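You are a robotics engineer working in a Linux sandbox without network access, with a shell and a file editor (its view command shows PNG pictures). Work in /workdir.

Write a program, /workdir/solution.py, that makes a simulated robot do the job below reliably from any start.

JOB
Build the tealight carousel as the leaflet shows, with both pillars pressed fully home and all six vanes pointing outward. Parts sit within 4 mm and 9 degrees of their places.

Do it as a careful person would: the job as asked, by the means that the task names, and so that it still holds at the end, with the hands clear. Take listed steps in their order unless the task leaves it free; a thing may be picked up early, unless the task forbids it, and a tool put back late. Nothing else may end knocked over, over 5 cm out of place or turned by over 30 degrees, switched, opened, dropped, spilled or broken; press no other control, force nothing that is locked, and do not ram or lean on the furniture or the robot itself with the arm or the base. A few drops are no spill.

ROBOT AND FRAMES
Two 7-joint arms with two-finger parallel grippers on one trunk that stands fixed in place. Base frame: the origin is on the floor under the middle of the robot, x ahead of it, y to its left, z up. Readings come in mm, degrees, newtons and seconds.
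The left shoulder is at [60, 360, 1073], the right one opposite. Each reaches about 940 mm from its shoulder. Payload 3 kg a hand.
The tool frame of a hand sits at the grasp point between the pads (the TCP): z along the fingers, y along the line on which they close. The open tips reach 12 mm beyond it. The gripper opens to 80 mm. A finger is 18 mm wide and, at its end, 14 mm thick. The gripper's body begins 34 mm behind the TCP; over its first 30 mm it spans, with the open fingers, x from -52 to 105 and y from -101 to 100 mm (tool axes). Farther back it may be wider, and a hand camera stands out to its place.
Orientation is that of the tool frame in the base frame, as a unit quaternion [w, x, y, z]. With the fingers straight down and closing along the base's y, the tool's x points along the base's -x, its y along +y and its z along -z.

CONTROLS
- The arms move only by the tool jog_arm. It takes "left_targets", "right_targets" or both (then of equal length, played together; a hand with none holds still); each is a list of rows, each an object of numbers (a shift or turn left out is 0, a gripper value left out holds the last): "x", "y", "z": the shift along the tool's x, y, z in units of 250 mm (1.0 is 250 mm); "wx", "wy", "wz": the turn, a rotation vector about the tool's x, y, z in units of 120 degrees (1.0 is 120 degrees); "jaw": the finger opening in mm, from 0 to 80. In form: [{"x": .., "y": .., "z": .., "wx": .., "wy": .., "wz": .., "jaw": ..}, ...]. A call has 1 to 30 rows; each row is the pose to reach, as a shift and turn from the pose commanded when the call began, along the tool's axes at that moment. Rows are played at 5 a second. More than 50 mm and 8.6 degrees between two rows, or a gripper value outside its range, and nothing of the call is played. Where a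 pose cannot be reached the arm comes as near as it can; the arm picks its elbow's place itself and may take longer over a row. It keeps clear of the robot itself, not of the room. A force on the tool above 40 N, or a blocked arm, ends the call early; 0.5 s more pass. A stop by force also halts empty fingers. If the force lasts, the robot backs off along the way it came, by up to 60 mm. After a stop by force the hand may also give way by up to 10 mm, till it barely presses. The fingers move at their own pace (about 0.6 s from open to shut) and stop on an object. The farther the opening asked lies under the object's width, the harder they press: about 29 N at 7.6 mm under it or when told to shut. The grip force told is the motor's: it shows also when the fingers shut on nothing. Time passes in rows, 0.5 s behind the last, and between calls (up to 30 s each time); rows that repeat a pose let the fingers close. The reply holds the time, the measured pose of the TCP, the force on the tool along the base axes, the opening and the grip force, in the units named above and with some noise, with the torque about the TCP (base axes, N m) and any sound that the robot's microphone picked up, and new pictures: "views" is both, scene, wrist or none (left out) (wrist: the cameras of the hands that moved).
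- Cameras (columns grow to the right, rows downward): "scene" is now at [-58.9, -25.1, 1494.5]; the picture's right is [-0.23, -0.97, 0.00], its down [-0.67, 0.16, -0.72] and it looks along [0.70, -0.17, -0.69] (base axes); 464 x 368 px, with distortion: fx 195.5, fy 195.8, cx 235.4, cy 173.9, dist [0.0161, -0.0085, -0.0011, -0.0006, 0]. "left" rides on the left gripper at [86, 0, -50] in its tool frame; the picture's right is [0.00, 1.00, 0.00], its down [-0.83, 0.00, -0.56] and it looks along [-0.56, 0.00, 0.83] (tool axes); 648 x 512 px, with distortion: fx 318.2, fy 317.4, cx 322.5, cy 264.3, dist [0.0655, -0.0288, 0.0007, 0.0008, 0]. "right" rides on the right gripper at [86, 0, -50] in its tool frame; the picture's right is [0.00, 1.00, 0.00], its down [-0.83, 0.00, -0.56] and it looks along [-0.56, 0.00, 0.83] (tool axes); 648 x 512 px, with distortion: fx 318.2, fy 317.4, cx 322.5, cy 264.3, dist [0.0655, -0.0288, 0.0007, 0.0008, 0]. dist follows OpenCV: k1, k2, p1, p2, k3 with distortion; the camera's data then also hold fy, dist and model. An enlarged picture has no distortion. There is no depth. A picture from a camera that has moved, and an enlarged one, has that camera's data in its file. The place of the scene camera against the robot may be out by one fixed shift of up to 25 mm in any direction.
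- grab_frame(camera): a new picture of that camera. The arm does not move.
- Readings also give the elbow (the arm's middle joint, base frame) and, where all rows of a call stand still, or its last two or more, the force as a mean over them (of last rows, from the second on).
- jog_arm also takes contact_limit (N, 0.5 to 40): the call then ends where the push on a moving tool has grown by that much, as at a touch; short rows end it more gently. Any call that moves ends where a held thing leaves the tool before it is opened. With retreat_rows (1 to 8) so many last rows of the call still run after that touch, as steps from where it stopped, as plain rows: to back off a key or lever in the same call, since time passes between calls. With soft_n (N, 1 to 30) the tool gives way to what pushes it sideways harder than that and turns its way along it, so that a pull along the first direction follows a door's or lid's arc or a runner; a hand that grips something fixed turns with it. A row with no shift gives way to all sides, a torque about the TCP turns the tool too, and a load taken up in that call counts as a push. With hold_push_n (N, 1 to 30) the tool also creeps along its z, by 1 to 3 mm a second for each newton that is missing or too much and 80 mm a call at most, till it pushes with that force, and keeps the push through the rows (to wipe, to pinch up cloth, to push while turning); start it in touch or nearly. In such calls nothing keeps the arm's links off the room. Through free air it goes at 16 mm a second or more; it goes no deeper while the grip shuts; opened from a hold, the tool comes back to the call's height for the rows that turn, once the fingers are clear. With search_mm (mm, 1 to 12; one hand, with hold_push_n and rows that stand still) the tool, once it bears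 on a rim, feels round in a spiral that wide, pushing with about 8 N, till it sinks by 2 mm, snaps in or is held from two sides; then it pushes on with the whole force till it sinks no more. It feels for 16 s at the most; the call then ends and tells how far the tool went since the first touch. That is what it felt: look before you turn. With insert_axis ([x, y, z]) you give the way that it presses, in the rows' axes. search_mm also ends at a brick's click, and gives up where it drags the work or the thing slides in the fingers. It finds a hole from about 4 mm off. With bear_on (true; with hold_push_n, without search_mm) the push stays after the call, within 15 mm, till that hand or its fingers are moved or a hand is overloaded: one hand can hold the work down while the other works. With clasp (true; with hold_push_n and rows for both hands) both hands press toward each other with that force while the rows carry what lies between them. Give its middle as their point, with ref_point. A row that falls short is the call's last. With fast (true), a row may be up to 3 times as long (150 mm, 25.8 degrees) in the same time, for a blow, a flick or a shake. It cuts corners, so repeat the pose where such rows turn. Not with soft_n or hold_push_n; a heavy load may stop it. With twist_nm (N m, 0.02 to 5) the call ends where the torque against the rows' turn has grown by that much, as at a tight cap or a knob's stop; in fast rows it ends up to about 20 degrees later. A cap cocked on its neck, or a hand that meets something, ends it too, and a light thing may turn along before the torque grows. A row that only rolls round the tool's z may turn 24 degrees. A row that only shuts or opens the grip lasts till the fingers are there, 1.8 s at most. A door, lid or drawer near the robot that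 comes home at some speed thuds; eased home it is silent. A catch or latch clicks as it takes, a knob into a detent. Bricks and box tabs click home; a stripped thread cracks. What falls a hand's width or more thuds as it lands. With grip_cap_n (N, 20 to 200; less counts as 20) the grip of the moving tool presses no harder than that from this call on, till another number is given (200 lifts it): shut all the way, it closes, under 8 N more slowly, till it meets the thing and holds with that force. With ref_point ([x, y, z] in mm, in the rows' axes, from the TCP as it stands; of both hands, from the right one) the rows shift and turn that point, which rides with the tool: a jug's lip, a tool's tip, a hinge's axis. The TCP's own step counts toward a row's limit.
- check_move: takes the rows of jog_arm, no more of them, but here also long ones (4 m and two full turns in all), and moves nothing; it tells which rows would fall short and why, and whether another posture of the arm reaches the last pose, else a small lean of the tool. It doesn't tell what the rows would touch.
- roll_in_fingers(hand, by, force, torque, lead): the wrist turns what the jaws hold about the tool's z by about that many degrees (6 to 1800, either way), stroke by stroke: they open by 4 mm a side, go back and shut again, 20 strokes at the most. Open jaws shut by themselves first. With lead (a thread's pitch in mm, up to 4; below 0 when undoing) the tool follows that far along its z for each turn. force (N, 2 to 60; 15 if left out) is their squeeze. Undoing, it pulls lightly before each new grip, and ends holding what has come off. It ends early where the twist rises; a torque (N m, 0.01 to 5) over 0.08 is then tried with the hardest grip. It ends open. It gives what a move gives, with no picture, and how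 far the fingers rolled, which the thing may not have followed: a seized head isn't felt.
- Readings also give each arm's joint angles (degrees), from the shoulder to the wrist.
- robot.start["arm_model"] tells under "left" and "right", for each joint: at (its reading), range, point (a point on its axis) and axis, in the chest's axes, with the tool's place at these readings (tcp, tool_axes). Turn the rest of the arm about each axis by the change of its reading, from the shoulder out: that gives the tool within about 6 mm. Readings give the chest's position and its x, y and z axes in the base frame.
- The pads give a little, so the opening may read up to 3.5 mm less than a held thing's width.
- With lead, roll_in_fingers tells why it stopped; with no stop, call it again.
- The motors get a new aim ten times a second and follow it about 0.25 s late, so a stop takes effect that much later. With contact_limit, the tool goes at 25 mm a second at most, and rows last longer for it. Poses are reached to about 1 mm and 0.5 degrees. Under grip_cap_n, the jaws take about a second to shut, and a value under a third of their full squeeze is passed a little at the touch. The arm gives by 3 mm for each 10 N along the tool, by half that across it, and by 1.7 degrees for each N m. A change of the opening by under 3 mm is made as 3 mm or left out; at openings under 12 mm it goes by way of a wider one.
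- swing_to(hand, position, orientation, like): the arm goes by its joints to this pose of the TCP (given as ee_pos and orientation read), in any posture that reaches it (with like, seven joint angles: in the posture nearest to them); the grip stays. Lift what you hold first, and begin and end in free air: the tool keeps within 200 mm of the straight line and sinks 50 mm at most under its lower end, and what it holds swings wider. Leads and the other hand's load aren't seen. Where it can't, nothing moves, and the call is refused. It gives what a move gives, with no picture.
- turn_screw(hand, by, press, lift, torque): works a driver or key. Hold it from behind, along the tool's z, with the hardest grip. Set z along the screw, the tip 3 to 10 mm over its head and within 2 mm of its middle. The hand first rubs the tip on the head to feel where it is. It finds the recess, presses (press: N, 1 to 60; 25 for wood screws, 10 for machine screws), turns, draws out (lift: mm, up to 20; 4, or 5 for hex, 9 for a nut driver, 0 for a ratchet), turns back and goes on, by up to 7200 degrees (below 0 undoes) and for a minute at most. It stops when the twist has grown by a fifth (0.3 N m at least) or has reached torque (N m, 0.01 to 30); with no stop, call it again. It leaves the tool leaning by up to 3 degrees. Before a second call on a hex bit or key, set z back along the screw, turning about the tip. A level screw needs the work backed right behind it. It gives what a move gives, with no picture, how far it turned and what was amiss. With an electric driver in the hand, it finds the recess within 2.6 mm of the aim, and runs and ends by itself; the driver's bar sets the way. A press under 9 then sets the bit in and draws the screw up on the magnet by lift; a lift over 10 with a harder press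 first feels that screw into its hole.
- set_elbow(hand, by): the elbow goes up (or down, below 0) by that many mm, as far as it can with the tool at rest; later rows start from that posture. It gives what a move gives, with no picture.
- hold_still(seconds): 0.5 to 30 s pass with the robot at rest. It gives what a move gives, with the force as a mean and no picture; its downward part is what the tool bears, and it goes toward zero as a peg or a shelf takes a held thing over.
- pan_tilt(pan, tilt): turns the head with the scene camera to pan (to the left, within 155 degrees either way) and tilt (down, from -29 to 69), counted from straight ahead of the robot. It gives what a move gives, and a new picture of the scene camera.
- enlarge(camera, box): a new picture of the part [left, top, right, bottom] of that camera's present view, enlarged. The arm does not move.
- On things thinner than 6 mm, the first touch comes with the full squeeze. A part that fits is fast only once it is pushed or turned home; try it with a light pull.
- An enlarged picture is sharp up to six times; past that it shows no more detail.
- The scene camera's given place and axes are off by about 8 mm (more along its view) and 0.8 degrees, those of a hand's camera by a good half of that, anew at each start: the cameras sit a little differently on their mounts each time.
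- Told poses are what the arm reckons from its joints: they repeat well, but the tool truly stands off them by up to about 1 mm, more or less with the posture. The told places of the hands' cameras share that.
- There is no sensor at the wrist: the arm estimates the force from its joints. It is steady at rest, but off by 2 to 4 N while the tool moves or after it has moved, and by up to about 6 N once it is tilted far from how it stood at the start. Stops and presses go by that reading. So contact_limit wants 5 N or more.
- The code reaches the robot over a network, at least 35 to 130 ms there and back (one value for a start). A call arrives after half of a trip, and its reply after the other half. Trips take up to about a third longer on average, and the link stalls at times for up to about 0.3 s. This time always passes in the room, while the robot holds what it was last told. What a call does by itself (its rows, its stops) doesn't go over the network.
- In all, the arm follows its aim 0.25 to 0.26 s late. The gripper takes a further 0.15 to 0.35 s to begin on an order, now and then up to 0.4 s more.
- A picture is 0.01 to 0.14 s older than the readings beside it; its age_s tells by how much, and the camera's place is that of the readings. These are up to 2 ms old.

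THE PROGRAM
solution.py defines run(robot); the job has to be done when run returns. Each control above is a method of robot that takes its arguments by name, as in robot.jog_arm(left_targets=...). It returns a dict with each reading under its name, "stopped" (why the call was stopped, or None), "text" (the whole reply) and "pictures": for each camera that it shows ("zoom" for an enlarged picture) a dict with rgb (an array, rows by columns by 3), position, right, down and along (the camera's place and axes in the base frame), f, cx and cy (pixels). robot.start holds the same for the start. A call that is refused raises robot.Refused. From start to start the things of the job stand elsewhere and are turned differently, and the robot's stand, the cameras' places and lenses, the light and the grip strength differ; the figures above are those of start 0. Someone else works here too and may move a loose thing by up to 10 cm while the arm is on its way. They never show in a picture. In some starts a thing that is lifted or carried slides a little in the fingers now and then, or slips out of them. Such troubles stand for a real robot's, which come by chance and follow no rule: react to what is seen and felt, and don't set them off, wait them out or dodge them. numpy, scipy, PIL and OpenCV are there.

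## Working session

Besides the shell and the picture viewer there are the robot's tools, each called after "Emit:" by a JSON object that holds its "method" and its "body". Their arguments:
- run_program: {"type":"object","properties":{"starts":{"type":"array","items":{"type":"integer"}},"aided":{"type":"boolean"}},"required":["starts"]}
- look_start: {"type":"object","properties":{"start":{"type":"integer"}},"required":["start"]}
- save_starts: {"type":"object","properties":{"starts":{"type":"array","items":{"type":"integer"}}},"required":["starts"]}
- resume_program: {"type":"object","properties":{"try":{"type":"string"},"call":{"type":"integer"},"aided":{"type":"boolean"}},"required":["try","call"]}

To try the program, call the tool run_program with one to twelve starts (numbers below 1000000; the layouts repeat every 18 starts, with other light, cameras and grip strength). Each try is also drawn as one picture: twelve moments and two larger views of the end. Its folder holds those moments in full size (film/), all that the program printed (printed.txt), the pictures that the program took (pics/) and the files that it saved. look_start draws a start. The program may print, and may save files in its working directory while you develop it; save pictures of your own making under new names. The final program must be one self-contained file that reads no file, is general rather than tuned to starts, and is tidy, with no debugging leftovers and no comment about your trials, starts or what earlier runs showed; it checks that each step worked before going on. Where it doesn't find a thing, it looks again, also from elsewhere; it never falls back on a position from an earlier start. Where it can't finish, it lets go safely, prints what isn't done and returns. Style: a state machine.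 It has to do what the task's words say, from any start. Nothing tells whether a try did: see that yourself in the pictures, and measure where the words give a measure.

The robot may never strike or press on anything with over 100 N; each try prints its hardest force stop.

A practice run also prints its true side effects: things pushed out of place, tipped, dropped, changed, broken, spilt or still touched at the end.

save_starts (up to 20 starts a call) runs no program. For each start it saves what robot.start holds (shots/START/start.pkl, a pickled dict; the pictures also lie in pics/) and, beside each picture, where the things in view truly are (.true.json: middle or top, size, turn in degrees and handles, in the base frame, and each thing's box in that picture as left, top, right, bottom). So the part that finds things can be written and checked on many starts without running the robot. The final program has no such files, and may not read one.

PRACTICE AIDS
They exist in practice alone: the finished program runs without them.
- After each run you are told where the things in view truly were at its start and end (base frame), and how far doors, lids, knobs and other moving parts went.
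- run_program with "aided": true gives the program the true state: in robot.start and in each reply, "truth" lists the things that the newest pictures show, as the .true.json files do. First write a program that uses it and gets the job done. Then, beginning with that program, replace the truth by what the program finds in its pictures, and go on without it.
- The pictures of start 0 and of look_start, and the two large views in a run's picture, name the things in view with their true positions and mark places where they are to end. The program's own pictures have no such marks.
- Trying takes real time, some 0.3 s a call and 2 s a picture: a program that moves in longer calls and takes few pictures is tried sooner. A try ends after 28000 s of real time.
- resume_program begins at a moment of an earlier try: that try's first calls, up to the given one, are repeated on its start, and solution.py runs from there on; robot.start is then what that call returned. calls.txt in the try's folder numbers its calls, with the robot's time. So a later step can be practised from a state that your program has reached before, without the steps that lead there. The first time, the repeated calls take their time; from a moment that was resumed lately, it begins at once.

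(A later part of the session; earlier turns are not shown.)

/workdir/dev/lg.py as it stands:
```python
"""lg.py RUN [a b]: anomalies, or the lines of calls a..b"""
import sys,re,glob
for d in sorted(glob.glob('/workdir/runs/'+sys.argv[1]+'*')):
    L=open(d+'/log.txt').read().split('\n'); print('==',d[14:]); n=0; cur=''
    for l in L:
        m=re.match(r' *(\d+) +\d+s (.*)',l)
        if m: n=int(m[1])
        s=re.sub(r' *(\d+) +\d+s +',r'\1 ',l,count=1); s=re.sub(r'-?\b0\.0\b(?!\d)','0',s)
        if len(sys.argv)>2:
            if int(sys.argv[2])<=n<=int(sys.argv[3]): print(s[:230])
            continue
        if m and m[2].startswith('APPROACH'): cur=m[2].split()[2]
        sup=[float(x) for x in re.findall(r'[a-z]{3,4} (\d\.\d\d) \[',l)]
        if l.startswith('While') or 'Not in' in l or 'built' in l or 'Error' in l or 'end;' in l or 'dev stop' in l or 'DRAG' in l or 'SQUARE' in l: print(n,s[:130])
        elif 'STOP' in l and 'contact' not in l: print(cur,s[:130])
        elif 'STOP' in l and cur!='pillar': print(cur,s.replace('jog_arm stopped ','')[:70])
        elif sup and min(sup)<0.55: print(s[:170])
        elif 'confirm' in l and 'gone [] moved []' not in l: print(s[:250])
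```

Emit:
{"method": "run_program", "body": {"starts": [115,112,119,106,118,109,108,113,103,104,105,107]}}

```text
start 115: the program ran to its end; ended at 1658 s after 977 calls; force stops 0; side effects: none; picture: runs/045_start115/film.png
truly, at the start (base frame, mm): carousel base middle [814.0, -245.0, 755.0], turned -90.0 degrees; scented tealight middle [761.0, -99.0, 748.0], turned -173.0 degrees; scented tealight middle [645.0, -286.0, 748.0], turned 131.0 degrees; scented tealight middle [818.0, 60.0, 748.0], turned -51.0 degrees; scented tealight middle [669.0, -102.0, 748.0], turned -79.0 degrees; finial middle [637.0, -607.0, 753.0], turned 48.0 degrees; fir tree middle [627.0, 123.0, 772.0], turned -30.0 degrees; finial middle [631.0, -362.0, 753.0], turned 157.0 degrees; fir tree middle [716.0, 50.0, 772.0], turned 122.0 degrees; turntable middle [865.0, -25.0, 848.0], turned -90.0 degrees; cross beam middle [580.0, -223.0, 745.0], turned -87.0 degrees; rotor hub middle [609.0, -12.0, 760.0], turned -111.0 degrees; vane middle [620.0, -453.0, 764.0], turned -90.0 degrees; vane middle [672.0, -453.0, 764.0], turned -90.0 degrees; vane middle [724.0, -453.0, 764.0], turned -90.0 degrees; vane middle [774.0, -522.0, 750.0], turned -109.0 degrees
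truly, at the end (base frame, mm): carousel base middle [814.0, -245.0, 755.0], turned -90.0 degrees; scented tealight middle [753.0, -205.0, 772.0], turned 169.0 degrees; scented tealight middle [875.0, -205.0, 772.0], turned 35.0 degrees; scented tealight middle [753.0, -284.0, 772.0], turned -112.0 degrees; scented tealight middle [875.0, -285.0, 772.0], turned -162.0 degrees; finial middle [815.0, -172.0, 915.0], turned -115.0 degrees; fir tree middle [843.0, -244.0, 802.0], turned 153.0 degrees; finial middle [814.0, -317.0, 915.0], turned -165.0 degrees; fir tree middle [784.0, -245.0, 802.0], turned 101.0 degrees; turntable middle [814.0, -245.0, 849.0], turned 92.0 degrees; cross beam middle [814.0, -244.0, 897.0], turned -90.0 degrees; rotor hub middle [813.0, -244.0, 958.0], turned -151.0 degrees; vane middle [813.0, -310.0, 954.0], turned -91.0 degrees; vane middle [757.0, -277.0, 954.0], turned -151.0 degrees; vane middle [757.0, -211.0, 954.0], turned 149.0 degrees; vane middle [870.0, -278.0, 954.0], turned -31.0 degrees
977 The carousel is built.
977 end; real 2187 s, cpu 344 s, mishaps 0

start 112: the program ran to its end; ended at 1519 s after 921 calls; force stops 0; side effects: none; picture: runs/045_start112/film.png
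truly, at the start (base frame, mm): carousel base middle [813.0, -252.0, 755.0], turned -97.0 degrees; scented tealight middle [604.0, -128.0, 748.0], turned 100.0 degrees; scented tealight middle [683.0, -104.0, 748.0], turned -80.0 degrees; scented tealight middle [741.0, -100.0, 748.0], turned -93.0 degrees; scented tealight middle [665.0, -170.0, 748.0], turned -83.0 degrees; finial middle [564.0, 42.0, 753.0], turned 144.0 degrees; fir tree middle [886.0, 60.0, 772.0], turned 138.0 degrees; finial middle [667.0, -306.0, 753.0], turned 83.0 degrees; fir tree middle [632.0, -1.0, 772.0], turned 64.0 degrees; turntable middle [841.0, -111.0, 833.0], turned -154.0 degrees; cross beam middle [604.0, -257.0, 745.0], turned -94.0 degrees; rotor hub middle [633.0, 65.0, 760.0], turned 89.0 degrees; vane middle [620.0, -453.0, 764.0], turned -90.0 degrees; vane middle [573.0, -211.0, 745.0], turned 34.0 degrees; vane middle [760.0, -525.0, 750.0], turned -88.0 degrees; vane middle [621.0, -567.0, 750.0], turned -4.0 degrees
truly, at the end (base frame, mm): carousel base middle [813.0, -252.0, 755.0], turned -97.0 degrees; scented tealight middle [757.0, -205.0, 772.0], turned 75.0 degrees; scented tealight middle [867.0, -300.0, 772.0], turned -155.0 degrees; scented tealight middle [878.0, -221.0, 772.0], turned -112.0 degrees; scented tealight middle [747.0, -284.0, 772.0], turned -100.0 degrees; finial middle [802.0, -323.0, 915.0], turned 132.0 degrees; fir tree middle [842.0, -255.0, 802.0], turned -148.0 degrees; finial middle [821.0, -180.0, 915.0], turned 108.0 degrees; fir tree middle [783.0, -250.0, 802.0], turned 103.0 degrees; turntable middle [812.0, -252.0, 849.0], turned 85.0 degrees; cross beam middle [812.0, -252.0, 897.0], turned -97.0 degrees; rotor hub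 middle [812.0, -252.0, 958.0], turned 82.0 degrees; vane middle [751.0, -276.0, 954.0], turned -158.0 degrees; vane middle [760.0, -211.0, 954.0], turned 142.0 degrees; vane middle [803.0, -316.0, 954.0], turned -98.0 degrees; vane middle [821.0, -187.0, 954.0], turned 82.0 degrees
921 The carousel is built.
921 end; real 2170 s, cpu 350 s, mishaps 0

start 119: the program ran to its end; ended at 1690 s after 1027 calls; force stops 1, the hardest at 40 N; side effects: none; picture: runs/045_start119/film.png
truly, at the start (base frame, mm): carousel base middle [800.0, -245.0, 755.0], turned -90.0 degrees; scented tealight middle [656.0, -325.0, 748.0], turned 38.0 degrees; scented tealight middle [573.0, -52.0, 748.0], turned -157.0 degrees; scented tealight middle [881.0, 82.0, 748.0], turned 137.0 degrees; scented tealight middle [658.0, -172.0, 748.0], turned -80.0 degrees; finial middle [555.0, -321.0, 753.0], turned 18.0 degrees; fir tree middle [642.0, 74.0, 772.0], turned -165.0 degrees; finial middle [810.0, -378.0, 753.0], turned 3.0 degrees; fir tree middle [638.0, -54.0, 772.0], turned 97.0 degrees; turntable middle [865.0, -25.0, 848.0], turned -90.0 degrees; cross beam middle [600.0, -245.0, 745.0], turned -90.0 degrees; rotor hub middle [709.0, -97.0, 760.0], turned -179.0 degrees; vane middle [602.0, -505.0, 750.0], turned -108.0 degrees; vane middle [756.0, -579.0, 750.0], turned 3.0 degrees; vane middle [724.0, -453.0, 764.0], turned -90.0 degrees; vane middle [776.0, -453.0, 764.0], turned -90.0 degrees
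truly, at the end (base frame, mm): carousel base middle [800.0, -245.0, 755.0], turned -90.0 degrees; scented tealight middle [861.0, -205.0, 772.0], turned -68.0 degrees; scented tealight middle [739.0, -205.0, 772.0], turned -141.0 degrees; scented tealight middle [861.0, -285.0, 772.0], turned 28.0 degrees; scented tealight middle [740.0, -285.0, 772.0], turned -97.0 degrees; finial middle [801.0, -317.0, 915.0], turned 27.0 degrees; fir tree middle [771.0, -245.0, 802.0], turned -152.0 degrees; finial middle [800.0, -173.0, 915.0], turned 0.0 degrees; fir tree middle [830.0, -245.0, 802.0], turned 163.0 degrees; turntable middle [800.0, -245.0, 849.0], turned 90.0 degrees; cross beam middle [801.0, -244.0, 897.0], turned -90.0 degrees; rotor hub middle [800.0, -244.0, 958.0], turned 148.0 degrees; vane middle [858.0, -213.0, 954.0], turned 28.0 degrees; vane middle [802.0, -179.0, 954.0], turned 88.0 degrees; vane middle [799.0, -310.0, 954.0], turned -92.0 degrees; vane middle [743.0, -276.0, 954.0], turned -152.0 degrees
212 While in state 'grasp': the right fingers stand at 0.0 mm, not on the tealight.
1027 The carousel is built.
1027 end; real 2300 s, cpu 389 s, mishaps 1

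start 106: the program ran to its end; ended at 1743 s after 1033 calls; force stops 0; side effects: none; picture: runs/045_start106/film.png
truly, at the start (base frame, mm): carousel base middle [806.0, -274.0, 755.0], turned -89.0 degrees; scented tealight middle [591.0, -89.0, 748.0], turned 21.0 degrees; scented tealight middle [775.0, -115.0, 748.0], turned -105.0 degrees; scented tealight middle [718.0, 81.0, 748.0], turned -65.0 degrees; scented tealight middle [689.0, -124.0, 748.0], turned -167.0 degrees; finial middle [630.0, -8.0, 753.0], turned 128.0 degrees; fir tree middle [568.0, 7.0, 772.0], turned -14.0 degrees; finial middle [674.0, -474.0, 753.0], turned 87.0 degrees; fir tree middle [811.0, 72.0, 772.0], turned 109.0 degrees; turntable middle [865.0, -25.0, 848.0], turned -90.0 degrees; cross beam middle [588.0, -253.0, 745.0], turned -84.0 degrees; rotor hub middle [603.0, 75.0, 760.0], turned 87.0 degrees; vane middle [675.0, -220.0, 750.0], turned 69.0 degrees; vane middle [565.0, -324.0, 750.0], turned 86.0 degrees; vane middle [611.0, -492.0, 750.0], turned 100.0 degrees; vane middle [776.0, -453.0, 764.0], turned -90.0 degrees
truly, at the end (base frame, mm): carousel base middle [806.0, -274.0, 755.0], turned -89.0 degrees; scented tealight middle [746.0, -314.0, 772.0], turned -14.0 degrees; scented tealight middle [867.0, -233.0, 772.0], turned -143.0 degrees; scented tealight middle [745.0, -235.0, 772.0], turned -54.0 degrees; scented tealight middle [869.0, -313.0, 772.0], turned 117.0 degrees; finial middle [809.0, -345.0, 915.0], turned 101.0 degrees; fir tree middle [837.0, -271.0, 802.0], turned -118.0 degrees; finial middle [806.0, -201.0, 915.0], turned 142.0 degrees; fir tree middle [776.0, -276.0, 802.0], turned 18.0 degrees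; turntable middle [807.0, -273.0, 849.0], turned 95.0 degrees; cross beam middle [808.0, -273.0, 897.0], turned -89.0 degrees; rotor hub middle [808.0, -272.0, 958.0], turned 34.0 degrees; vane middle [866.0, -301.0, 954.0], turned -26.0 degrees; vane middle [749.0, -244.0, 954.0], turned 154.0 degrees; vane middle [803.0, -207.0, 953.0], turned 94.0 degrees; vane middle [753.0, -309.0, 955.0], turned -146.0 degrees
1033 The carousel is built.
1033 end; real 2439 s, cpu 465 s, mishaps 0

start 118: the program ran to its end; ended at 2010 s after 1094 calls; force stops 0; side effects: none; picture: runs/045_start118/film.png
truly, at the start (base frame, mm): carousel base middle [800.0, -245.0, 755.0], turned -90.0 degrees; scented tealight middle [835.0, -92.0, 748.0], turned -179.0 degrees; scented tealight middle [610.0, -64.0, 748.0], turned 151.0 degrees; scented tealight middle [732.0, 81.0, 748.0], turned -6.0 degrees; scented tealight middle [594.0, -370.0, 748.0], turned 10.0 degrees; finial middle [773.0, -368.0, 753.0], turned 64.0 degrees; fir tree middle [672.0, -98.0, 772.0], turned 117.0 degrees; finial middle [714.0, -375.0, 753.0], turned 80.0 degrees; fir tree middle [812.0, 47.0, 772.0], turned -4.0 degrees; turntable middle [931.0, 49.0, 845.0], turned 15.0 degrees; cross beam middle [638.0, -236.0, 745.0], turned -101.0 degrees; rotor hub middle [644.0, 71.0, 760.0], turned -20.0 degrees; vane middle [618.0, -572.0, 750.0], turned -119.0 degrees; vane middle [672.0, -453.0, 764.0], turned -90.0 degrees; vane middle [724.0, -453.0, 764.0], turned -90.0 degrees; vane middle [776.0, -453.0, 764.0], turned -90.0 degrees
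truly, at the end (base frame, mm): carousel base middle [800.0, -245.0, 755.0], turned -90.0 degrees; scented tealight middle [739.0, -206.0, 772.0], turned -144.0 degrees; scented tealight middle [861.0, -285.0, 772.0], turned -10.0 degrees; scented tealight middle [861.0, -205.0, 772.0], turned -35.0 degrees; scented tealight middle [739.0, -285.0, 772.0], turned -20.0 degrees; finial middle [802.0, -174.0, 915.0], turned -117.0 degrees; fir tree middle [830.0, -244.0, 802.0], turned -154.0 degrees; finial middle [801.0, -318.0, 915.0], turned 81.0 degrees; fir tree middle [776.0, -298.0, 780.0], turned -143.0 degrees; turntable middle [801.0, -246.0, 849.0], turned 92.0 degrees; cross beam middle [801.0, -246.0, 897.0], turned 90.0 degrees; rotor hub middle [864.0, -71.0, 757.0], turned 49.0 degrees; vane middle [618.0, -572.0, 750.0], turned -119.0 degrees; vane middle [672.0, -453.0, 764.0], turned -90.0 degrees; vane middle [724.0, -453.0, 764.0], turned -90.0 degrees; vane middle [776.0, -453.0, 764.0], turned -90.0 degrees
453 While in state 'grasp': the right hand has lost its load.
618 While in state 'insert': the right hand has lost its load.
652 While in state 'single_out': there is no way to get at a tree.
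688 While in state 'single_out': there is no way to get at a tree.
719 While in state 'single_out': there is no way to get at a tree.
753 While in state 'single_out': there is no way to get at a tree.
791 While in state 'single_out': there is no way to get at a tree.
823 While in state 'single_out': there is no way to get at a tree.
857 While in state 'single_out': there is no way to get at a tree.
889 While in state 'single_out': there is no way to get at a tree.
926 While in state 'single_out': there is no way to get at a tree.
958 While in state 'single_out': there is no way to get at a tree.
989 While in state 'single_out': there is no way to get at a tree.
1022 While in state 'single_out': there is no way to get at a tree.
1056 While in state 'single_out': there is no way to get at a tree.
1094 Not in place: tree, hub, vane, vane, vane, vane, vane, vane.
1094 end; real 2522 s, cpu 558 s, mishaps 15

start 109: the program ran to its end; ended at 1523 s after 924 calls; force stops 0; side effects: none; picture: runs/045_start109/film.png
truly, at the start (base frame, mm): carousel base middle [816.0, -241.0, 755.0], turned -92.0 degrees; scented tealight middle [605.0, -87.0, 748.0], turned -11.0 degrees; scented tealight middle [594.0, 126.0, 748.0], turned 168.0 degrees; scented tealight middle [895.0, -98.0, 748.0], turned -179.0 degrees; scented tealight middle [656.0, -326.0, 748.0], turned -99.0 degrees; finial middle [676.0, -194.0, 753.0], turned 128.0 degrees; fir tree middle [715.0, -101.0, 772.0], turned -178.0 degrees; finial middle [728.0, -371.0, 753.0], turned -12.0 degrees; fir tree middle [787.0, 105.0, 772.0], turned 104.0 degrees; turntable middle [851.0, 61.0, 833.0], turned 45.0 degrees; cross beam middle [590.0, -228.0, 745.0], turned -96.0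 degrees; rotor hub middle [678.0, 43.0, 760.0], turned 94.0 degrees; vane middle [572.0, -453.0, 746.0], turned -104.0 degrees; vane middle [672.0, -453.0, 764.0], turned -90.0 degrees; vane middle [724.0, -453.0, 764.0], turned -90.0 degrees; vane middle [776.0, -453.0, 764.0], turned -90.0 degrees
truly, at the end (base frame, mm): carousel base middle [816.0, -241.0, 755.0], turned -92.0 degrees; scented tealight middle [754.0, -279.0, 772.0], turned -17.0 degrees; scented tealight middle [756.0, -198.0, 772.0], turned 143.0 degrees; scented tealight middle [874.0, -284.0, 772.0], turned 74.0 degrees; scented tealight middle [878.0, -204.0, 772.0], turned 15.0 degrees; finial middle [813.0, -313.0, 915.0], turned 133.0 degrees; fir tree middle [846.0, -243.0, 802.0], turned -80.0 degrees; finial middle [819.0, -169.0, 915.0], turned -8.0 degrees; fir tree middle [786.0, -240.0, 802.0], turned 176.0 degrees; turntable middle [816.0, -241.0, 849.0], turned -92.0 degrees; cross beam middle [816.0, -241.0, 897.0], turned -92.0 degrees; rotor hub middle [817.0, -241.0, 958.0], turned 87.0 degrees; vane middle [759.0, -271.0, 954.0], turned -153.0 degrees; vane middle [813.0, -307.0, 954.0], turned -93.0 degrees; vane middle [872.0, -277.0, 954.0], turned -33.0 degrees; vane middle [875.0, -211.0, 954.0], turned 27.0 degrees
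545 While in state 'approach': the finial is not where it was.
924 The carousel is built.
924 end; real 2107 s, cpu 327 s, mishaps 1

start 108: the program ran to its end; ended at 1477 s after 890 calls; force stops 0; side effects: none; picture: runs/045_start108/film.png
truly, at the start (base frame, mm): carousel base middle [802.0, -254.0, 755.0], turned -94.0 degrees; scented tealight middle [701.0, 109.0, 748.0], turned 33.0 degrees; scented tealight middle [748.0, 41.0, 748.0], turned 115.0 degrees; scented tealight middle [675.0, -93.0, 748.0], turned 69.0 degrees; scented tealight middle [593.0, -102.0, 748.0], turned 77.0 degrees; finial middle [647.0, -278.0, 753.0], turned 134.0 degrees; fir tree middle [688.0, 31.0, 772.0], turned -124.0 degrees; finial middle [659.0, -461.0, 753.0], turned 107.0 degrees; fir tree middle [854.0, 58.0, 772.0], turned 159.0 degrees; turntable middle [873.0, -136.0, 833.0], turned -87.0 degrees; cross beam middle [600.0, -245.0, 745.0], turned -90.0 degrees; rotor hub middle [615.0, 106.0, 760.0], turned -40.0 degrees; vane middle [648.0, -203.0, 750.0], turned 65.0 degrees; vane middle [724.0, -570.0, 750.0], turned -18.0 degrees; vane middle [724.0, -453.0, 764.0], turned -90.0 degrees; vane middle [776.0, -453.0, 764.0], turned -90.0 degrees
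truly, at the end (base frame, mm): carousel base middle [802.0, -254.0, 755.0], turned -94.0 degrees; scented tealight middle [744.0, -209.0, 772.0], turned 42.0 degrees; scented tealight middle [739.0, -289.0, 772.0], turned -153.0 degrees; scented tealight middle [860.0, -298.0, 772.0], turned -10.0 degrees; scented tealight middle [865.0, -218.0, 772.0], turned -80.0 degrees; finial middle [798.0, -325.0, 915.0], turned 153.0 degrees; fir tree middle [832.0, -256.0, 802.0], turned 60.0 degrees; finial middle [808.0, -182.0, 915.0], turned 90.0 degrees; fir tree middle [772.0, -251.0, 802.0], turned 46.0 degrees; turntable middle [802.0, -254.0, 849.0], turned 86.0 degrees; cross beam middle [803.0, -254.0, 897.0], turned 86.0 degrees; rotor hub middle [803.0, -253.0, 958.0], turned -96.0 degrees; vane middle [797.0, -318.0, 954.0], turned -96.0 degrees; vane middle [863.0, -227.0, 953.0], turned 24.0 degrees; vane middle [744.0, -280.0, 955.0], turned -156.0 degrees; vane middle [856.0, -291.0, 954.0], turned -36.0 degrees
890 The carousel is built.
890 end; real 2225 s, cpu 375 s, mishaps 0

start 113: the program ran to its end; ended at 1618 s after 999 calls; force stops 0; side effects: none; picture: runs/045_start113/film.png
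truly, at the start (base frame, mm): carousel base middle [817.0, -201.0, 755.0], turned -88.0 degrees; scented tealight middle [741.0, -38.0, 748.0], turned -118.0 degrees; scented tealight middle [855.0, -63.0, 748.0], turned 6.0 degrees; scented tealight middle [857.0, 132.0, 748.0], turned -86.0 degrees; scented tealight middle [769.0, 145.0, 748.0], turned -15.0 degrees; finial middle [643.0, -253.0, 753.0], turned 122.0 degrees; fir tree middle [564.0, 96.0, 772.0], turned -112.0 degrees; finial middle [651.0, -69.0, 753.0], turned 33.0 degrees; fir tree middle [596.0, 13.0, 772.0], turned -79.0 degrees; turntable middle [865.0, 25.0, 848.0], turned -90.0 degrees; cross beam middle [594.0, -136.0, 745.0], turned -101.0 degrees; rotor hub middle [645.0, 136.0, 760.0], turned 130.0 degrees; vane middle [655.0, -496.0, 750.0], turned 50.0 degrees; vane middle [631.0, -297.0, 750.0], turned 166.0 degrees; vane middle [619.0, -202.0, 750.0], turned 179.0 degrees; vane middle [776.0, -404.0, 764.0], turned -90.0 degrees
truly, at the end (base frame, mm): carousel base middle [817.0, -201.0, 755.0], turned -88.0 degrees; scented tealight middle [876.0, -160.0, 772.0], turned -163.0 degrees; scented tealight middle [755.0, -163.0, 772.0], turned -112.0 degrees; scented tealight middle [757.0, -243.0, 772.0], turned 71.0 degrees; scented tealight middle [879.0, -240.0, 772.0], turned -48.0 degrees; finial middle [820.0, -273.0, 915.0], turned 149.0 degrees; fir tree middle [788.0, -200.0, 802.0], turned 141.0 degrees; finial middle [816.0, -129.0, 915.0], turned 7.0 degrees; fir tree middle [847.0, -202.0, 802.0], turned 115.0 degrees; turntable middle [817.0, -201.0, 849.0], turned 88.0 degrees; cross beam middle [818.0, -201.0, 897.0], turned -88.0 degrees; rotor hub middle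 [818.0, -201.0, 958.0], turned 90.0 degrees; vane middle [874.0, -234.0, 954.0], turned -30.0 degrees; vane middle [818.0, -136.0, 954.0], turned 90.0 degrees; vane middle [762.0, -169.0, 955.0], turned 150.0 degrees; vane middle [818.0, -267.0, 954.0], turned -90.0 degrees
133 While in state 'grasp': the left fingers stand at 0.0 mm, not on the tealight.
501 While in state 'grasp': the right hand has lost its load.
999 The carousel is built.
999 end; real 2138 s, cpu 325 s, mishaps 2

start 103: the program ran to its end; ended at 1456 s after 911 calls; force stops 1, the hardest at 40 N; side effects: none; picture: runs/045_start103/film.png
truly, at the start (base frame, mm): carousel base middle [818.0, -218.0, 755.0], turned -96.0 degrees; scented tealight middle [598.0, -107.0, 748.0], turned -83.0 degrees; scented tealight middle [794.0, 80.0, 748.0], turned 162.0 degrees; scented tealight middle [670.0, -89.0, 748.0], turned -172.0 degrees; scented tealight middle [658.0, -203.0, 748.0], turned -73.0 degrees; finial middle [683.0, -542.0, 753.0], turned -70.0 degrees; fir tree middle [851.0, -62.0, 772.0], turned 42.0 degrees; finial middle [649.0, -146.0, 753.0], turned -48.0 degrees; fir tree middle [675.0, 43.0, 772.0], turned 128.0 degrees; turntable middle [898.0, 42.0, 845.0], turned 147.0 degrees; cross beam middle [604.0, -240.0, 745.0], turned -88.0 degrees; rotor hub middle [587.0, -17.0, 760.0], turned 72.0 degrees; vane middle [629.0, -326.0, 750.0], turned -171.0 degrees; vane middle [672.0, -453.0, 764.0], turned -90.0 degrees; vane middle [724.0, -453.0, 764.0], turned -90.0 degrees; vane middle [776.0, -453.0, 764.0], turned -90.0 degrees
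truly, at the end (base frame, mm): carousel base middle [818.0, -218.0, 755.0], turned -96.0 degrees; scented tealight middle [762.0, -172.0, 772.0], turned -99.0 degrees; scented tealight middle [883.0, -184.0, 772.0], turned -151.0 degrees; scented tealight middle [875.0, -264.0, 772.0], turned 90.0 degrees; scented tealight middle [753.0, -252.0, 772.0], turned -62.0 degrees; finial middle [826.0, -147.0, 915.0], turned -130.0 degrees; fir tree middle [849.0, -221.0, 802.0], turned 169.0 degrees; finial middle [812.0, -289.0, 915.0], turned -8.0 degrees; fir tree middle [789.0, -215.0, 802.0], turned 123.0 degrees; turntable middle [819.0, -218.0, 849.0], turned -96.0 degrees; cross beam middle [819.0, -218.0, 897.0], turned -96.0 degrees; rotor hub middle [820.0, -218.0, 958.0], turned 27.0 degrees; vane middle [878.0, -188.0, 954.0], turned 27.0 degrees; vane middle [817.0, -283.0, 954.0], turned -93.0 degrees; vane middle [762.0, -248.0, 954.0], turned -153.0 degrees; vane middle [765.0, -183.0, 954.0], turned 147.0 degrees
911 The carousel is built.
911 end; real 1938 s, cpu 286 s, mishaps 0

start 104: the program ran to its end; ended at 1507 s after 909 calls; force stops 0; side effects: none; picture: runs/045_start104/film.png
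truly, at the start (base frame, mm): carousel base middle [803.0, -245.0, 755.0], turned -91.0 degrees; scented tealight middle [615.0, -95.0, 748.0], turned -92.0 degrees; scented tealight middle [761.0, 59.0, 748.0], turned -125.0 degrees; scented tealight middle [595.0, 120.0, 748.0], turned -81.0 degrees; scented tealight middle [707.0, -88.0, 748.0], turned -120.0 degrees; finial middle [780.0, -114.0, 753.0], turned 4.0 degrees; fir tree middle [689.0, 41.0, 772.0], turned 147.0 degrees; finial middle [569.0, -404.0, 753.0], turned -131.0 degrees; fir tree middle [686.0, 105.0, 772.0], turned 63.0 degrees; turntable middle [865.0, -25.0, 848.0], turned -90.0 degrees; cross beam middle [628.0, -239.0, 745.0], turned -78.0 degrees; rotor hub middle [618.0, 16.0, 760.0], turned -95.0 degrees; vane middle [620.0, -453.0, 764.0], turned -90.0 degrees; vane middle [672.0, -453.0, 764.0], turned -90.0 degrees; vane middle [724.0, -453.0, 764.0], turned -90.0 degrees; vane middle [819.0, -526.0, 750.0], turned -101.0 degrees
truly, at the end (base frame, mm): carousel base middle [803.0, -245.0, 755.0], turned -91.0 degrees; scented tealight middle [865.0, -206.0, 772.0], turned 165.0 degrees; scented tealight middle [863.0, -286.0, 772.0], turned -122.0 degrees; scented tealight middle [744.0, -204.0, 772.0], turned -151.0 degrees; scented tealight middle [742.0, -284.0, 772.0], turned -137.0 degrees; finial middle [805.0, -173.0, 915.0], turned 138.0 degrees; fir tree middle [774.0, -245.0, 802.0], turned 124.0 degrees; finial middle [803.0, -317.0, 915.0], turned -66.0 degrees; fir tree middle [833.0, -245.0, 802.0], turned 151.0 degrees; turntable middle [804.0, -245.0, 849.0], turned 90.0 degrees; cross beam middle [804.0, -245.0, 897.0], turned -91.0 degrees; rotor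 hub middle [804.0, -245.0, 958.0], turned -149.0 degrees; vane middle [806.0, -310.0, 954.0], turned -89.0 degrees; vane middle [748.0, -278.0, 955.0], turned -149.0 degrees; vane middle [861.0, -276.0, 954.0], turned -29.0 degrees; vane middle [860.0, -211.0, 954.0], turned 31.0 degrees
35 While in state 'approach': the tealight is not where it was.
909 The carousel is built.
909 end; real 2165 s, cpu 347 s, mishaps 1

start 105: the program ran to its end; ended at 1735 s after 1083 calls; force stops 0; side effects: none; picture: runs/045_start105/film.png
truly, at the start (base frame, mm): carousel base middle [808.0, -218.0, 755.0], turned -88.0 degrees; scented tealight middle [619.0, 85.0, 748.0], turned -29.0 degrees; scented tealight middle [779.0, -33.0, 748.0], turned 10.0 degrees; scented tealight middle [867.0, -24.0, 748.0], turned 40.0 degrees; scented tealight middle [654.0, -184.0, 748.0], turned -96.0 degrees; finial middle [771.0, 86.0, 753.0], turned 121.0 degrees; fir tree middle [679.0, -37.0, 772.0], turned 111.0 degrees; finial middle [664.0, -315.0, 753.0], turned 73.0 degrees; fir tree middle [741.0, 139.0, 772.0], turned 12.0 degrees; turntable middle [879.0, 115.0, 845.0], turned -70.0 degrees; cross beam middle [603.0, -166.0, 745.0], turned -88.0 degrees; rotor hub middle [609.0, -3.0, 760.0], turned -160.0 degrees; vane middle [608.0, -482.0, 750.0], turned 67.0 degrees; vane middle [658.0, -441.0, 750.0], turned -105.0 degrees; vane middle [561.0, -156.0, 750.0], turned 63.0 degrees; vane middle [577.0, -266.0, 750.0], turned 59.0 degrees
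truly, at the end (base frame, mm): carousel base middle [808.0, -218.0, 755.0], turned -88.0 degrees; scented tealight middle [746.0, -181.0, 772.0], turned -65.0 degrees; scented tealight middle [749.0, -260.0, 772.0], turned -29.0 degrees; scented tealight middle [870.0, -256.0, 772.0], turned -63.0 degrees; scented tealight middle [867.0, -176.0, 772.0], turned -112.0 degrees; finial middle [810.0, -290.0, 915.0], turned 176.0 degrees; fir tree middle [778.0, -222.0, 802.0], turned 14.0 degrees; finial middle [805.0, -146.0, 915.0], turned 80.0 degrees; fir tree middle [837.0, -216.0, 802.0], turned -175.0 degrees; turntable middle [808.0, -218.0, 849.0], turned 96.0 degrees; cross beam middle [808.0, -218.0, 897.0], turned 92.0 degrees; rotor hub middle [807.0, -219.0, 958.0], turned 152.0 degrees; vane middle [865.0, -249.0, 954.0], turned -28.0 degrees; vane middle [810.0, -284.0, 954.0], turned -88.0 degrees; vane middle [752.0, -254.0, 954.0], turned -148.0 degrees; vane middle [750.0, -188.0, 954.0], turned 152.0 degrees
1083 The carousel is built.
1083 end; real 2131 s, cpu 312 s, mishaps 0

start 107: the program ran to its end; ended at 1379 s after 808 calls; force stops 0; side effects: none; picture: runs/045_start107/film.png
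truly, at the start (base frame, mm): carousel base middle [800.0, -245.0, 755.0], turned -90.0 degrees; scented tealight middle [577.0, -72.0, 748.0], turned -80.0 degrees; scented tealight middle [819.0, -106.0, 748.0], turned -96.0 degrees; scented tealight middle [642.0, -243.0, 748.0], turned 169.0 degrees; scented tealight middle [688.0, -109.0, 748.0], turned 175.0 degrees; finial middle [605.0, -9.0, 753.0], turned 164.0 degrees; fir tree middle [888.0, -60.0, 772.0], turned -145.0 degrees; finial middle [721.0, -573.0, 753.0], turned -169.0 degrees; fir tree middle [688.0, 75.0, 772.0], turned 37.0 degrees; turntable middle [790.0, 60.0, 845.0], turned -49.0 degrees; cross beam middle [584.0, -208.0, 745.0], turned -95.0 degrees; rotor hub middle [585.0, 93.0, 760.0], turned 57.0 degrees; vane middle [582.0, -362.0, 750.0], turned 82.0 degrees; vane middle [672.0, -453.0, 764.0], turned -90.0 degrees; vane middle [724.0, -453.0, 764.0], turned -90.0 degrees; vane middle [712.0, -369.0, 750.0], turned 163.0 degrees
truly, at the end (base frame, mm): carousel base middle [800.0, -245.0, 755.0], turned -90.0 degrees; scented tealight middle [861.0, -206.0, 772.0], turned 31.0 degrees; scented tealight middle [739.0, -205.0, 772.0], turned -100.0 degrees; scented tealight middle [739.0, -285.0, 772.0], turned 165.0 degrees; scented tealight middle [862.0, -285.0, 772.0], turned 136.0 degrees; finial middle [800.0, -317.0, 915.0], turned 151.0 degrees; fir tree middle [830.0, -244.0, 802.0], turned -61.0 degrees; finial middle [801.0, -173.0, 915.0], turned -6.0 degrees; fir tree middle [771.0, -246.0, 802.0], turned 5.0 degrees; turntable middle [800.0, -245.0, 849.0], turned 92.0 degrees; cross beam middle [801.0, -244.0, 897.0], turned -90.0 degrees; rotor hub middle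 [800.0, -244.0, 958.0], turned 32.0 degrees; vane middle [856.0, -210.0, 954.0], turned 32.0 degrees; vane middle [802.0, -310.0, 954.0], turned -88.0 degrees; vane middle [743.0, -214.0, 954.0], turned 152.0 degrees; vane middle [745.0, -279.0, 954.0], turned -148.0 degrees
808 The carousel is built.
808 end; real 2186 s, cpu 376 s, mishaps 0
```

```bash
cd /workdir && python3 dev/lg.py 045 | cut -c1-200 | grep -v "no way to get" | head -120; python3 dev/lg.py 045_start118 590 655
```

```text
== 045_start103
tealight 136 STOP in row 5 (right hand): contact
pillar 405 STOP jog_arm stopped in row 4 (right hand): the force on the tool passed its limit at 40 N (the readings are from after the
909 The carousel is built.
911 end; real 1938 s, cpu 286 s, mishaps 0
== 045_start104
12 search racks colour 0.48 edges 0.52 doubt 0.00 [795.0 -23.3 740.2] tilt 1
35 m001 teal 0.23 [0.2 -0.1 0 0 0 0.2] drift 
35 While in state 'approach': the tealight is not where it was.
69 search tealight colour 0.93 edges 0.80 doubt 0.00 [845.0 84.2 739.4] tilt 1
tealight 85 STOP in row 12 (left hand): contact
907 The carousel is built.
909 end; real 2165 s, cpu 347 s, mishaps 1
== 045_start105
tree 323 STOP in row 7 (right hand): contact
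tree 332 STOP in row 6 (right hand): contact
tree 341 STOP in row 6 (right hand): contact
tree 346 STOP in row 7 (right hand): contact
tree 359 STOP in row 7 (right hand): contact
1035 confirm: gone [] moved [('tree', '[-0.2 2.1 -0.7 -0.9 0.1 3.6]'), ('tree', '[0.2 -3.1 -0.4 -0.9 -0.1 4.5]')]
1081 The carousel is built.
1083 end; real 2131 s, cpu 312 s, mishaps 0
== 045_start106
555 555 SQUARE_UP 
603 confirm: gone [] moved [('hub', '[2.5 -1.4 -0.6 0.4 0.5 0]'), ('finial', '[1.6 -1.3 -0.2 1.0 -0.5 6.6]'), ('beam', '[1.9 -1.1 -0.5 0.1 -0.6 0.4]')]
603 search vane colour 0.93 edges 0.86 doubt 0.00 [899.9 -489.7 744.6] tilt 83
1030 confirm: gone [] moved [('tree', '[0.3 -2.5 0 -0.3 0.2 5.8]')]
1030 The carousel is built.
1033 end; real 2439 s, cpu 465 s, mishaps 0
== 045_start107
tealight 154 STOP in row 6 (right hand): contact
vane 741 STOP in row 12 (right hand): contact
805 confirm: gone [] moved [('tree', '[-0.5 -2.4 0.6 0 0.2 8.7]')]
805 The carousel is built.
808 end; real 2186 s, cpu 376 s, mishaps 0
== 045_start108
tealight 48 STOP in row 12 (left hand): contact
tree 255 STOP in row 12 (left hand): contact
vane 612 STOP in row 12 (left hand): contact
886 confirm: gone [] moved [('vane', '[1.7 1.0 -0.3 0.2 -0.4 -0.3]')]
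886 The carousel is built.
890 end; real 2225 s, cpu 375 s, mishaps 0
== 045_start109
13 search racks colour 0.53 edges 0.56 doubt 0.00 [792.6 -27.2 739.8] tilt 0
139 139 DRAG right tealight cost 8.1 at [889.0 -99.1 770.4] pull [-38.8 -16.1 0]
185 search tealight colour 0.97 edges 0.85 doubt 0.00 [891.5 -101.0 740.3] tilt 2
tree 277 STOP in row 11 (left hand): contact
545 m070 fini 0.07 [0 0.3 0 0 0 0] drift 
545 While in state 'approach': the finial is not where it was.
577 confirm: gone [] moved [('finial', '[2.2 -0.7 0.6 0.8 -0.2 -9.0]'), ('tree', '[0.6 3.0 -0.1 1.0 0.5 -0.7]'), ('tree', '[0.6 -2.9 -0.4 0.2 0.5 -4.2]')]
577 search finial colour 0.79 edges 1.00 doubt 0.00 [694.3 -119.1 739.6] tilt 0
922 The carousel is built.
924 end; real 2107 s, cpu 327 s, mishaps 1
== 045_start112
918 confirm: gone [] moved [('finial', '[-2.4 0 -0.1 0.1 -1.3 -6.5]'), ('finial', '[-2.0 -0.4 0 0 -0.5 8.8]'), ('beam', '[-2.4 -0.1 -0.2 -0.1 -0.5 -0.1]')]
918 The carousel is built.
921 end; real 2170 s, cpu 350 s, mishaps 0
== 045_start113
tealight 121 STOP in row 12 (left hand): contact
132 While in state 'grasp': the left fingers stand at 0 mm, not on the tealight.
171 confirm: gone [('tealight', '[856.0 132.2 740.4]')] moved []
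171 search tealight colour 0.75 edges 0.77 doubt 0.00 [799.9 82.1 740.2] tilt 1
vane 491 STOP in row 12 (right hand): contact
beam 501 STOP jog_arm stopped in row 4 (right hand): the held thing left the tool
501 While in state 'grasp': the right hand has lost its load.
533 search beam colour 0.66 edges 0.95 doubt 0.00 [593.7 -138.0 740.2] tilt 1
997 The carousel is built.
999 end; real 2138 s, cpu 325 s, mishaps 2
== 045_start115
tealight 49 STOP in row 12 (left hand): contact
576 576 SQUARE_UP 
620 search vane colour 0.89 edges 0.86 doubt 0.00 [854.9 -560.2 745.1] tilt 84
974 The carousel is built.
977 end; real 2187 s, cpu 344 s, mishaps 0
== 045_start118
tealight 89 STOP in row 4 (right hand): contact
tealight 137 STOP in row 6 (right hand): contact
tree 270 STOP in row 12 (left hand): contact
beam 453 STOP jog_arm stopped in row 5 (right hand): the held thing left the tool
453 While in state 'grasp': the right hand has lost its load.
484 confirm: gone [] moved [('tree', '[1.8 -1.1 -1.2 -0.4 1.1 -1.0]')]
484 search beam colour 0.74 edges 0.95 doubt 0.00 [639.8 -234.6 740.2] tilt 0
hub 618 STOP jog_arm stopped in row 11 (right hand): the held thing left the tool
618 While in state 'insert': the right hand has lost its load.
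652 confirm: gone [('tree', '[771.5 -245.8 771.5]')] moved []
652 search hub colour 0.82 edges 0.96 doubt 0.12 [878.2 -76.2 771.8] tilt 136
652 search tree colour 0.30 edges 0.34 doubt 0.00 [778.5 -300.3 740.3] tilt 0
652 search tree colour 0.42 edges 0.86 doubt 0.18 [762.8 -273.4 795.0] tilt 118
1091 Not in place: tree, hub, vane, vane, vane, vane, vane, vane.
1094 end; real 2522 s, cpu 558 s, mishaps 15
== 045_start119
12 search racks colour 0.51 edges 0.47 doubt 0.00 [801.5 -27.7 740.2] tilt 1
tealight 113 STOP in row 6 (right hand): contact
131 131 DRAG left tealight cost 10.8 at [876.2 76.1 769.6] pull [-78.5 12.3 0]
179 search tealight colour 0.95 edges 0.78 doubt 0.00 [812.9 91.7 740.3] tilt 1
tealight 200 STOP in row 12 (left hand): contact
210 While in state 'grasp': the right fingers stand at 0 mm, not on the tealight.
246 confirm: gone [('tealight', '[659.0 -161.6 740.8]')] moved []
246 search tealight colour 0.79 edges 0.79 doubt 0.00 [641.4 -96.2 740.3] tilt 0
pillar 466 STOP jog_arm stopped in row 4 (right hand): the force on the tool passed its limit at 40 N (the readings are from after the
676 676 SQUARE_UP 
733 search vane colour 0.92 edges 0.93 doubt 0.00 [734.4 -594.1 744.4] tilt 84
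1024 The carousel is built.
1027 end; real 2300 s, cpu 389 s, mishaps 1
== 045_start118
590 sag right tool [0.2 -0.3 1.2 -0.1 0 0.1] there [0.2 -0.4 1.2]
593 sag left tool [0.2 0.7 1.1 -0.1 0 0.2] there [0.7 0.9 1.3]
595 m078 pill 0.92 [-0.2 0.3 -0.1 -0.1 0 0] | fini 0.97 [0.4 0 -0.2 0 0.1 0] misfit [1.8 39.4 0.3] drift [-0.3 0.7 0.2]
599 m079 pill 0.91 [0 0.1 0 -0.1 0 0] | fini 0.97 [-0.2 0 0.1 0 0.4 0] misfit [0.3 16.3 0.6] drift [-0.4 0.9 0.2]
600 slide right off [-0.5 0.3 1.0 0.1 0.4 0] F [-2.2 -0.9 1.3] [-3.1 -1.8 3.8]
605 m080 pill 0.90 [0 -0.1 0 0 -0.1 0] | fini 0.98 [0.5 -0.2 0.5 0 -0.2 -0.7] misfit [0.2 0.5 0.2] drift [-0.4 0.8 0.4]
605 APPROACH right hub cost 0.2 at [643.9 71.0 771.2] tilt 1 w 16.0 skew [0 0 0] part tilt 1
610 LEG right 12 apart 10 [0.7 31.8 6.7 68.2 -3.1 80.4 -83.5] [33.1 48.4 4.3 82.6 -4.6 48.6 -45.9] off [-2.7 0.2 3.5 -0.3 -3.0 0.3 1.7] [0.7 1.5 2.0 0.4 0 -0.1]
612 m081 hub 0.94 [-0.6 1.1 -0.2 -0.2 0.4 0] drift 
617 m082 hub 0.93 [0.1 0 0.4 0.4 -0.1 -0.1] drift 
617 INSERT right cost 0.1 opening 15.0
618 STOP jog_arm stopped in row 11 (right hand): the held thing left the tool
While in state 'insert': the right hand has lost its load.
618 RECOVER 
618 SURVEY 
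634 LEG left 9 apart 38 [10.8 30.8 13.5 82.0 -8.9 57.7 -102.7] [13.2 31.1 4.6 81.9 -3.5 52.1 -176.6] off [-14.5 2.3 19.0 -0.8 -12.7 1.7 6.4] [-0.1 -0.7 -0.4 -0.1 0.3 -0.1]
644 LEG right 11 apart 44 [3.7 32.9 -14.2 76.9 8.1 70.9 8.0] [0.1 31.2 -4.0 77.4 2.2 71.5 95.4] off [17.0 2.8 -23.4 -0.6 13.4 1.7 -6.9] [-0.2 0.3 0.1 0 0.2 0]
649 LEG right 12 apart 38 [-3.5 30.9 8.7 78.3 -4.9 70.9 17.8] [7.3 30.3 1.6 78.6 -0.9 71.0 -65.1] off [-15.3 2.0 20.6 -0.7 -11.2 1.5 6.1] [0 -0.8 0.8 0.1 0.4 -0.3]
652 confirm: gone [('tree', '[771.5 -245.8 771.5]')] moved []
652 search hub colour 0.82 edges 0.96 doubt 0.12 [878.2 -76.2 771.8] tilt 136
652 search tree colour 0.30 edges 0.34 doubt 0.00 [778.5 -300.3 740.3] tilt 0
652 search tree colour 0.42 edges 0.86 doubt 0.18 [762.8 -273.4 795.0] tilt 118
652 parts 20 seated 12 top 740.2 [795.6 -24.7 740.2]
While in state 'single_out': there is no way to get at a tree.
652 RECOVER 
652 SURVEY 
```

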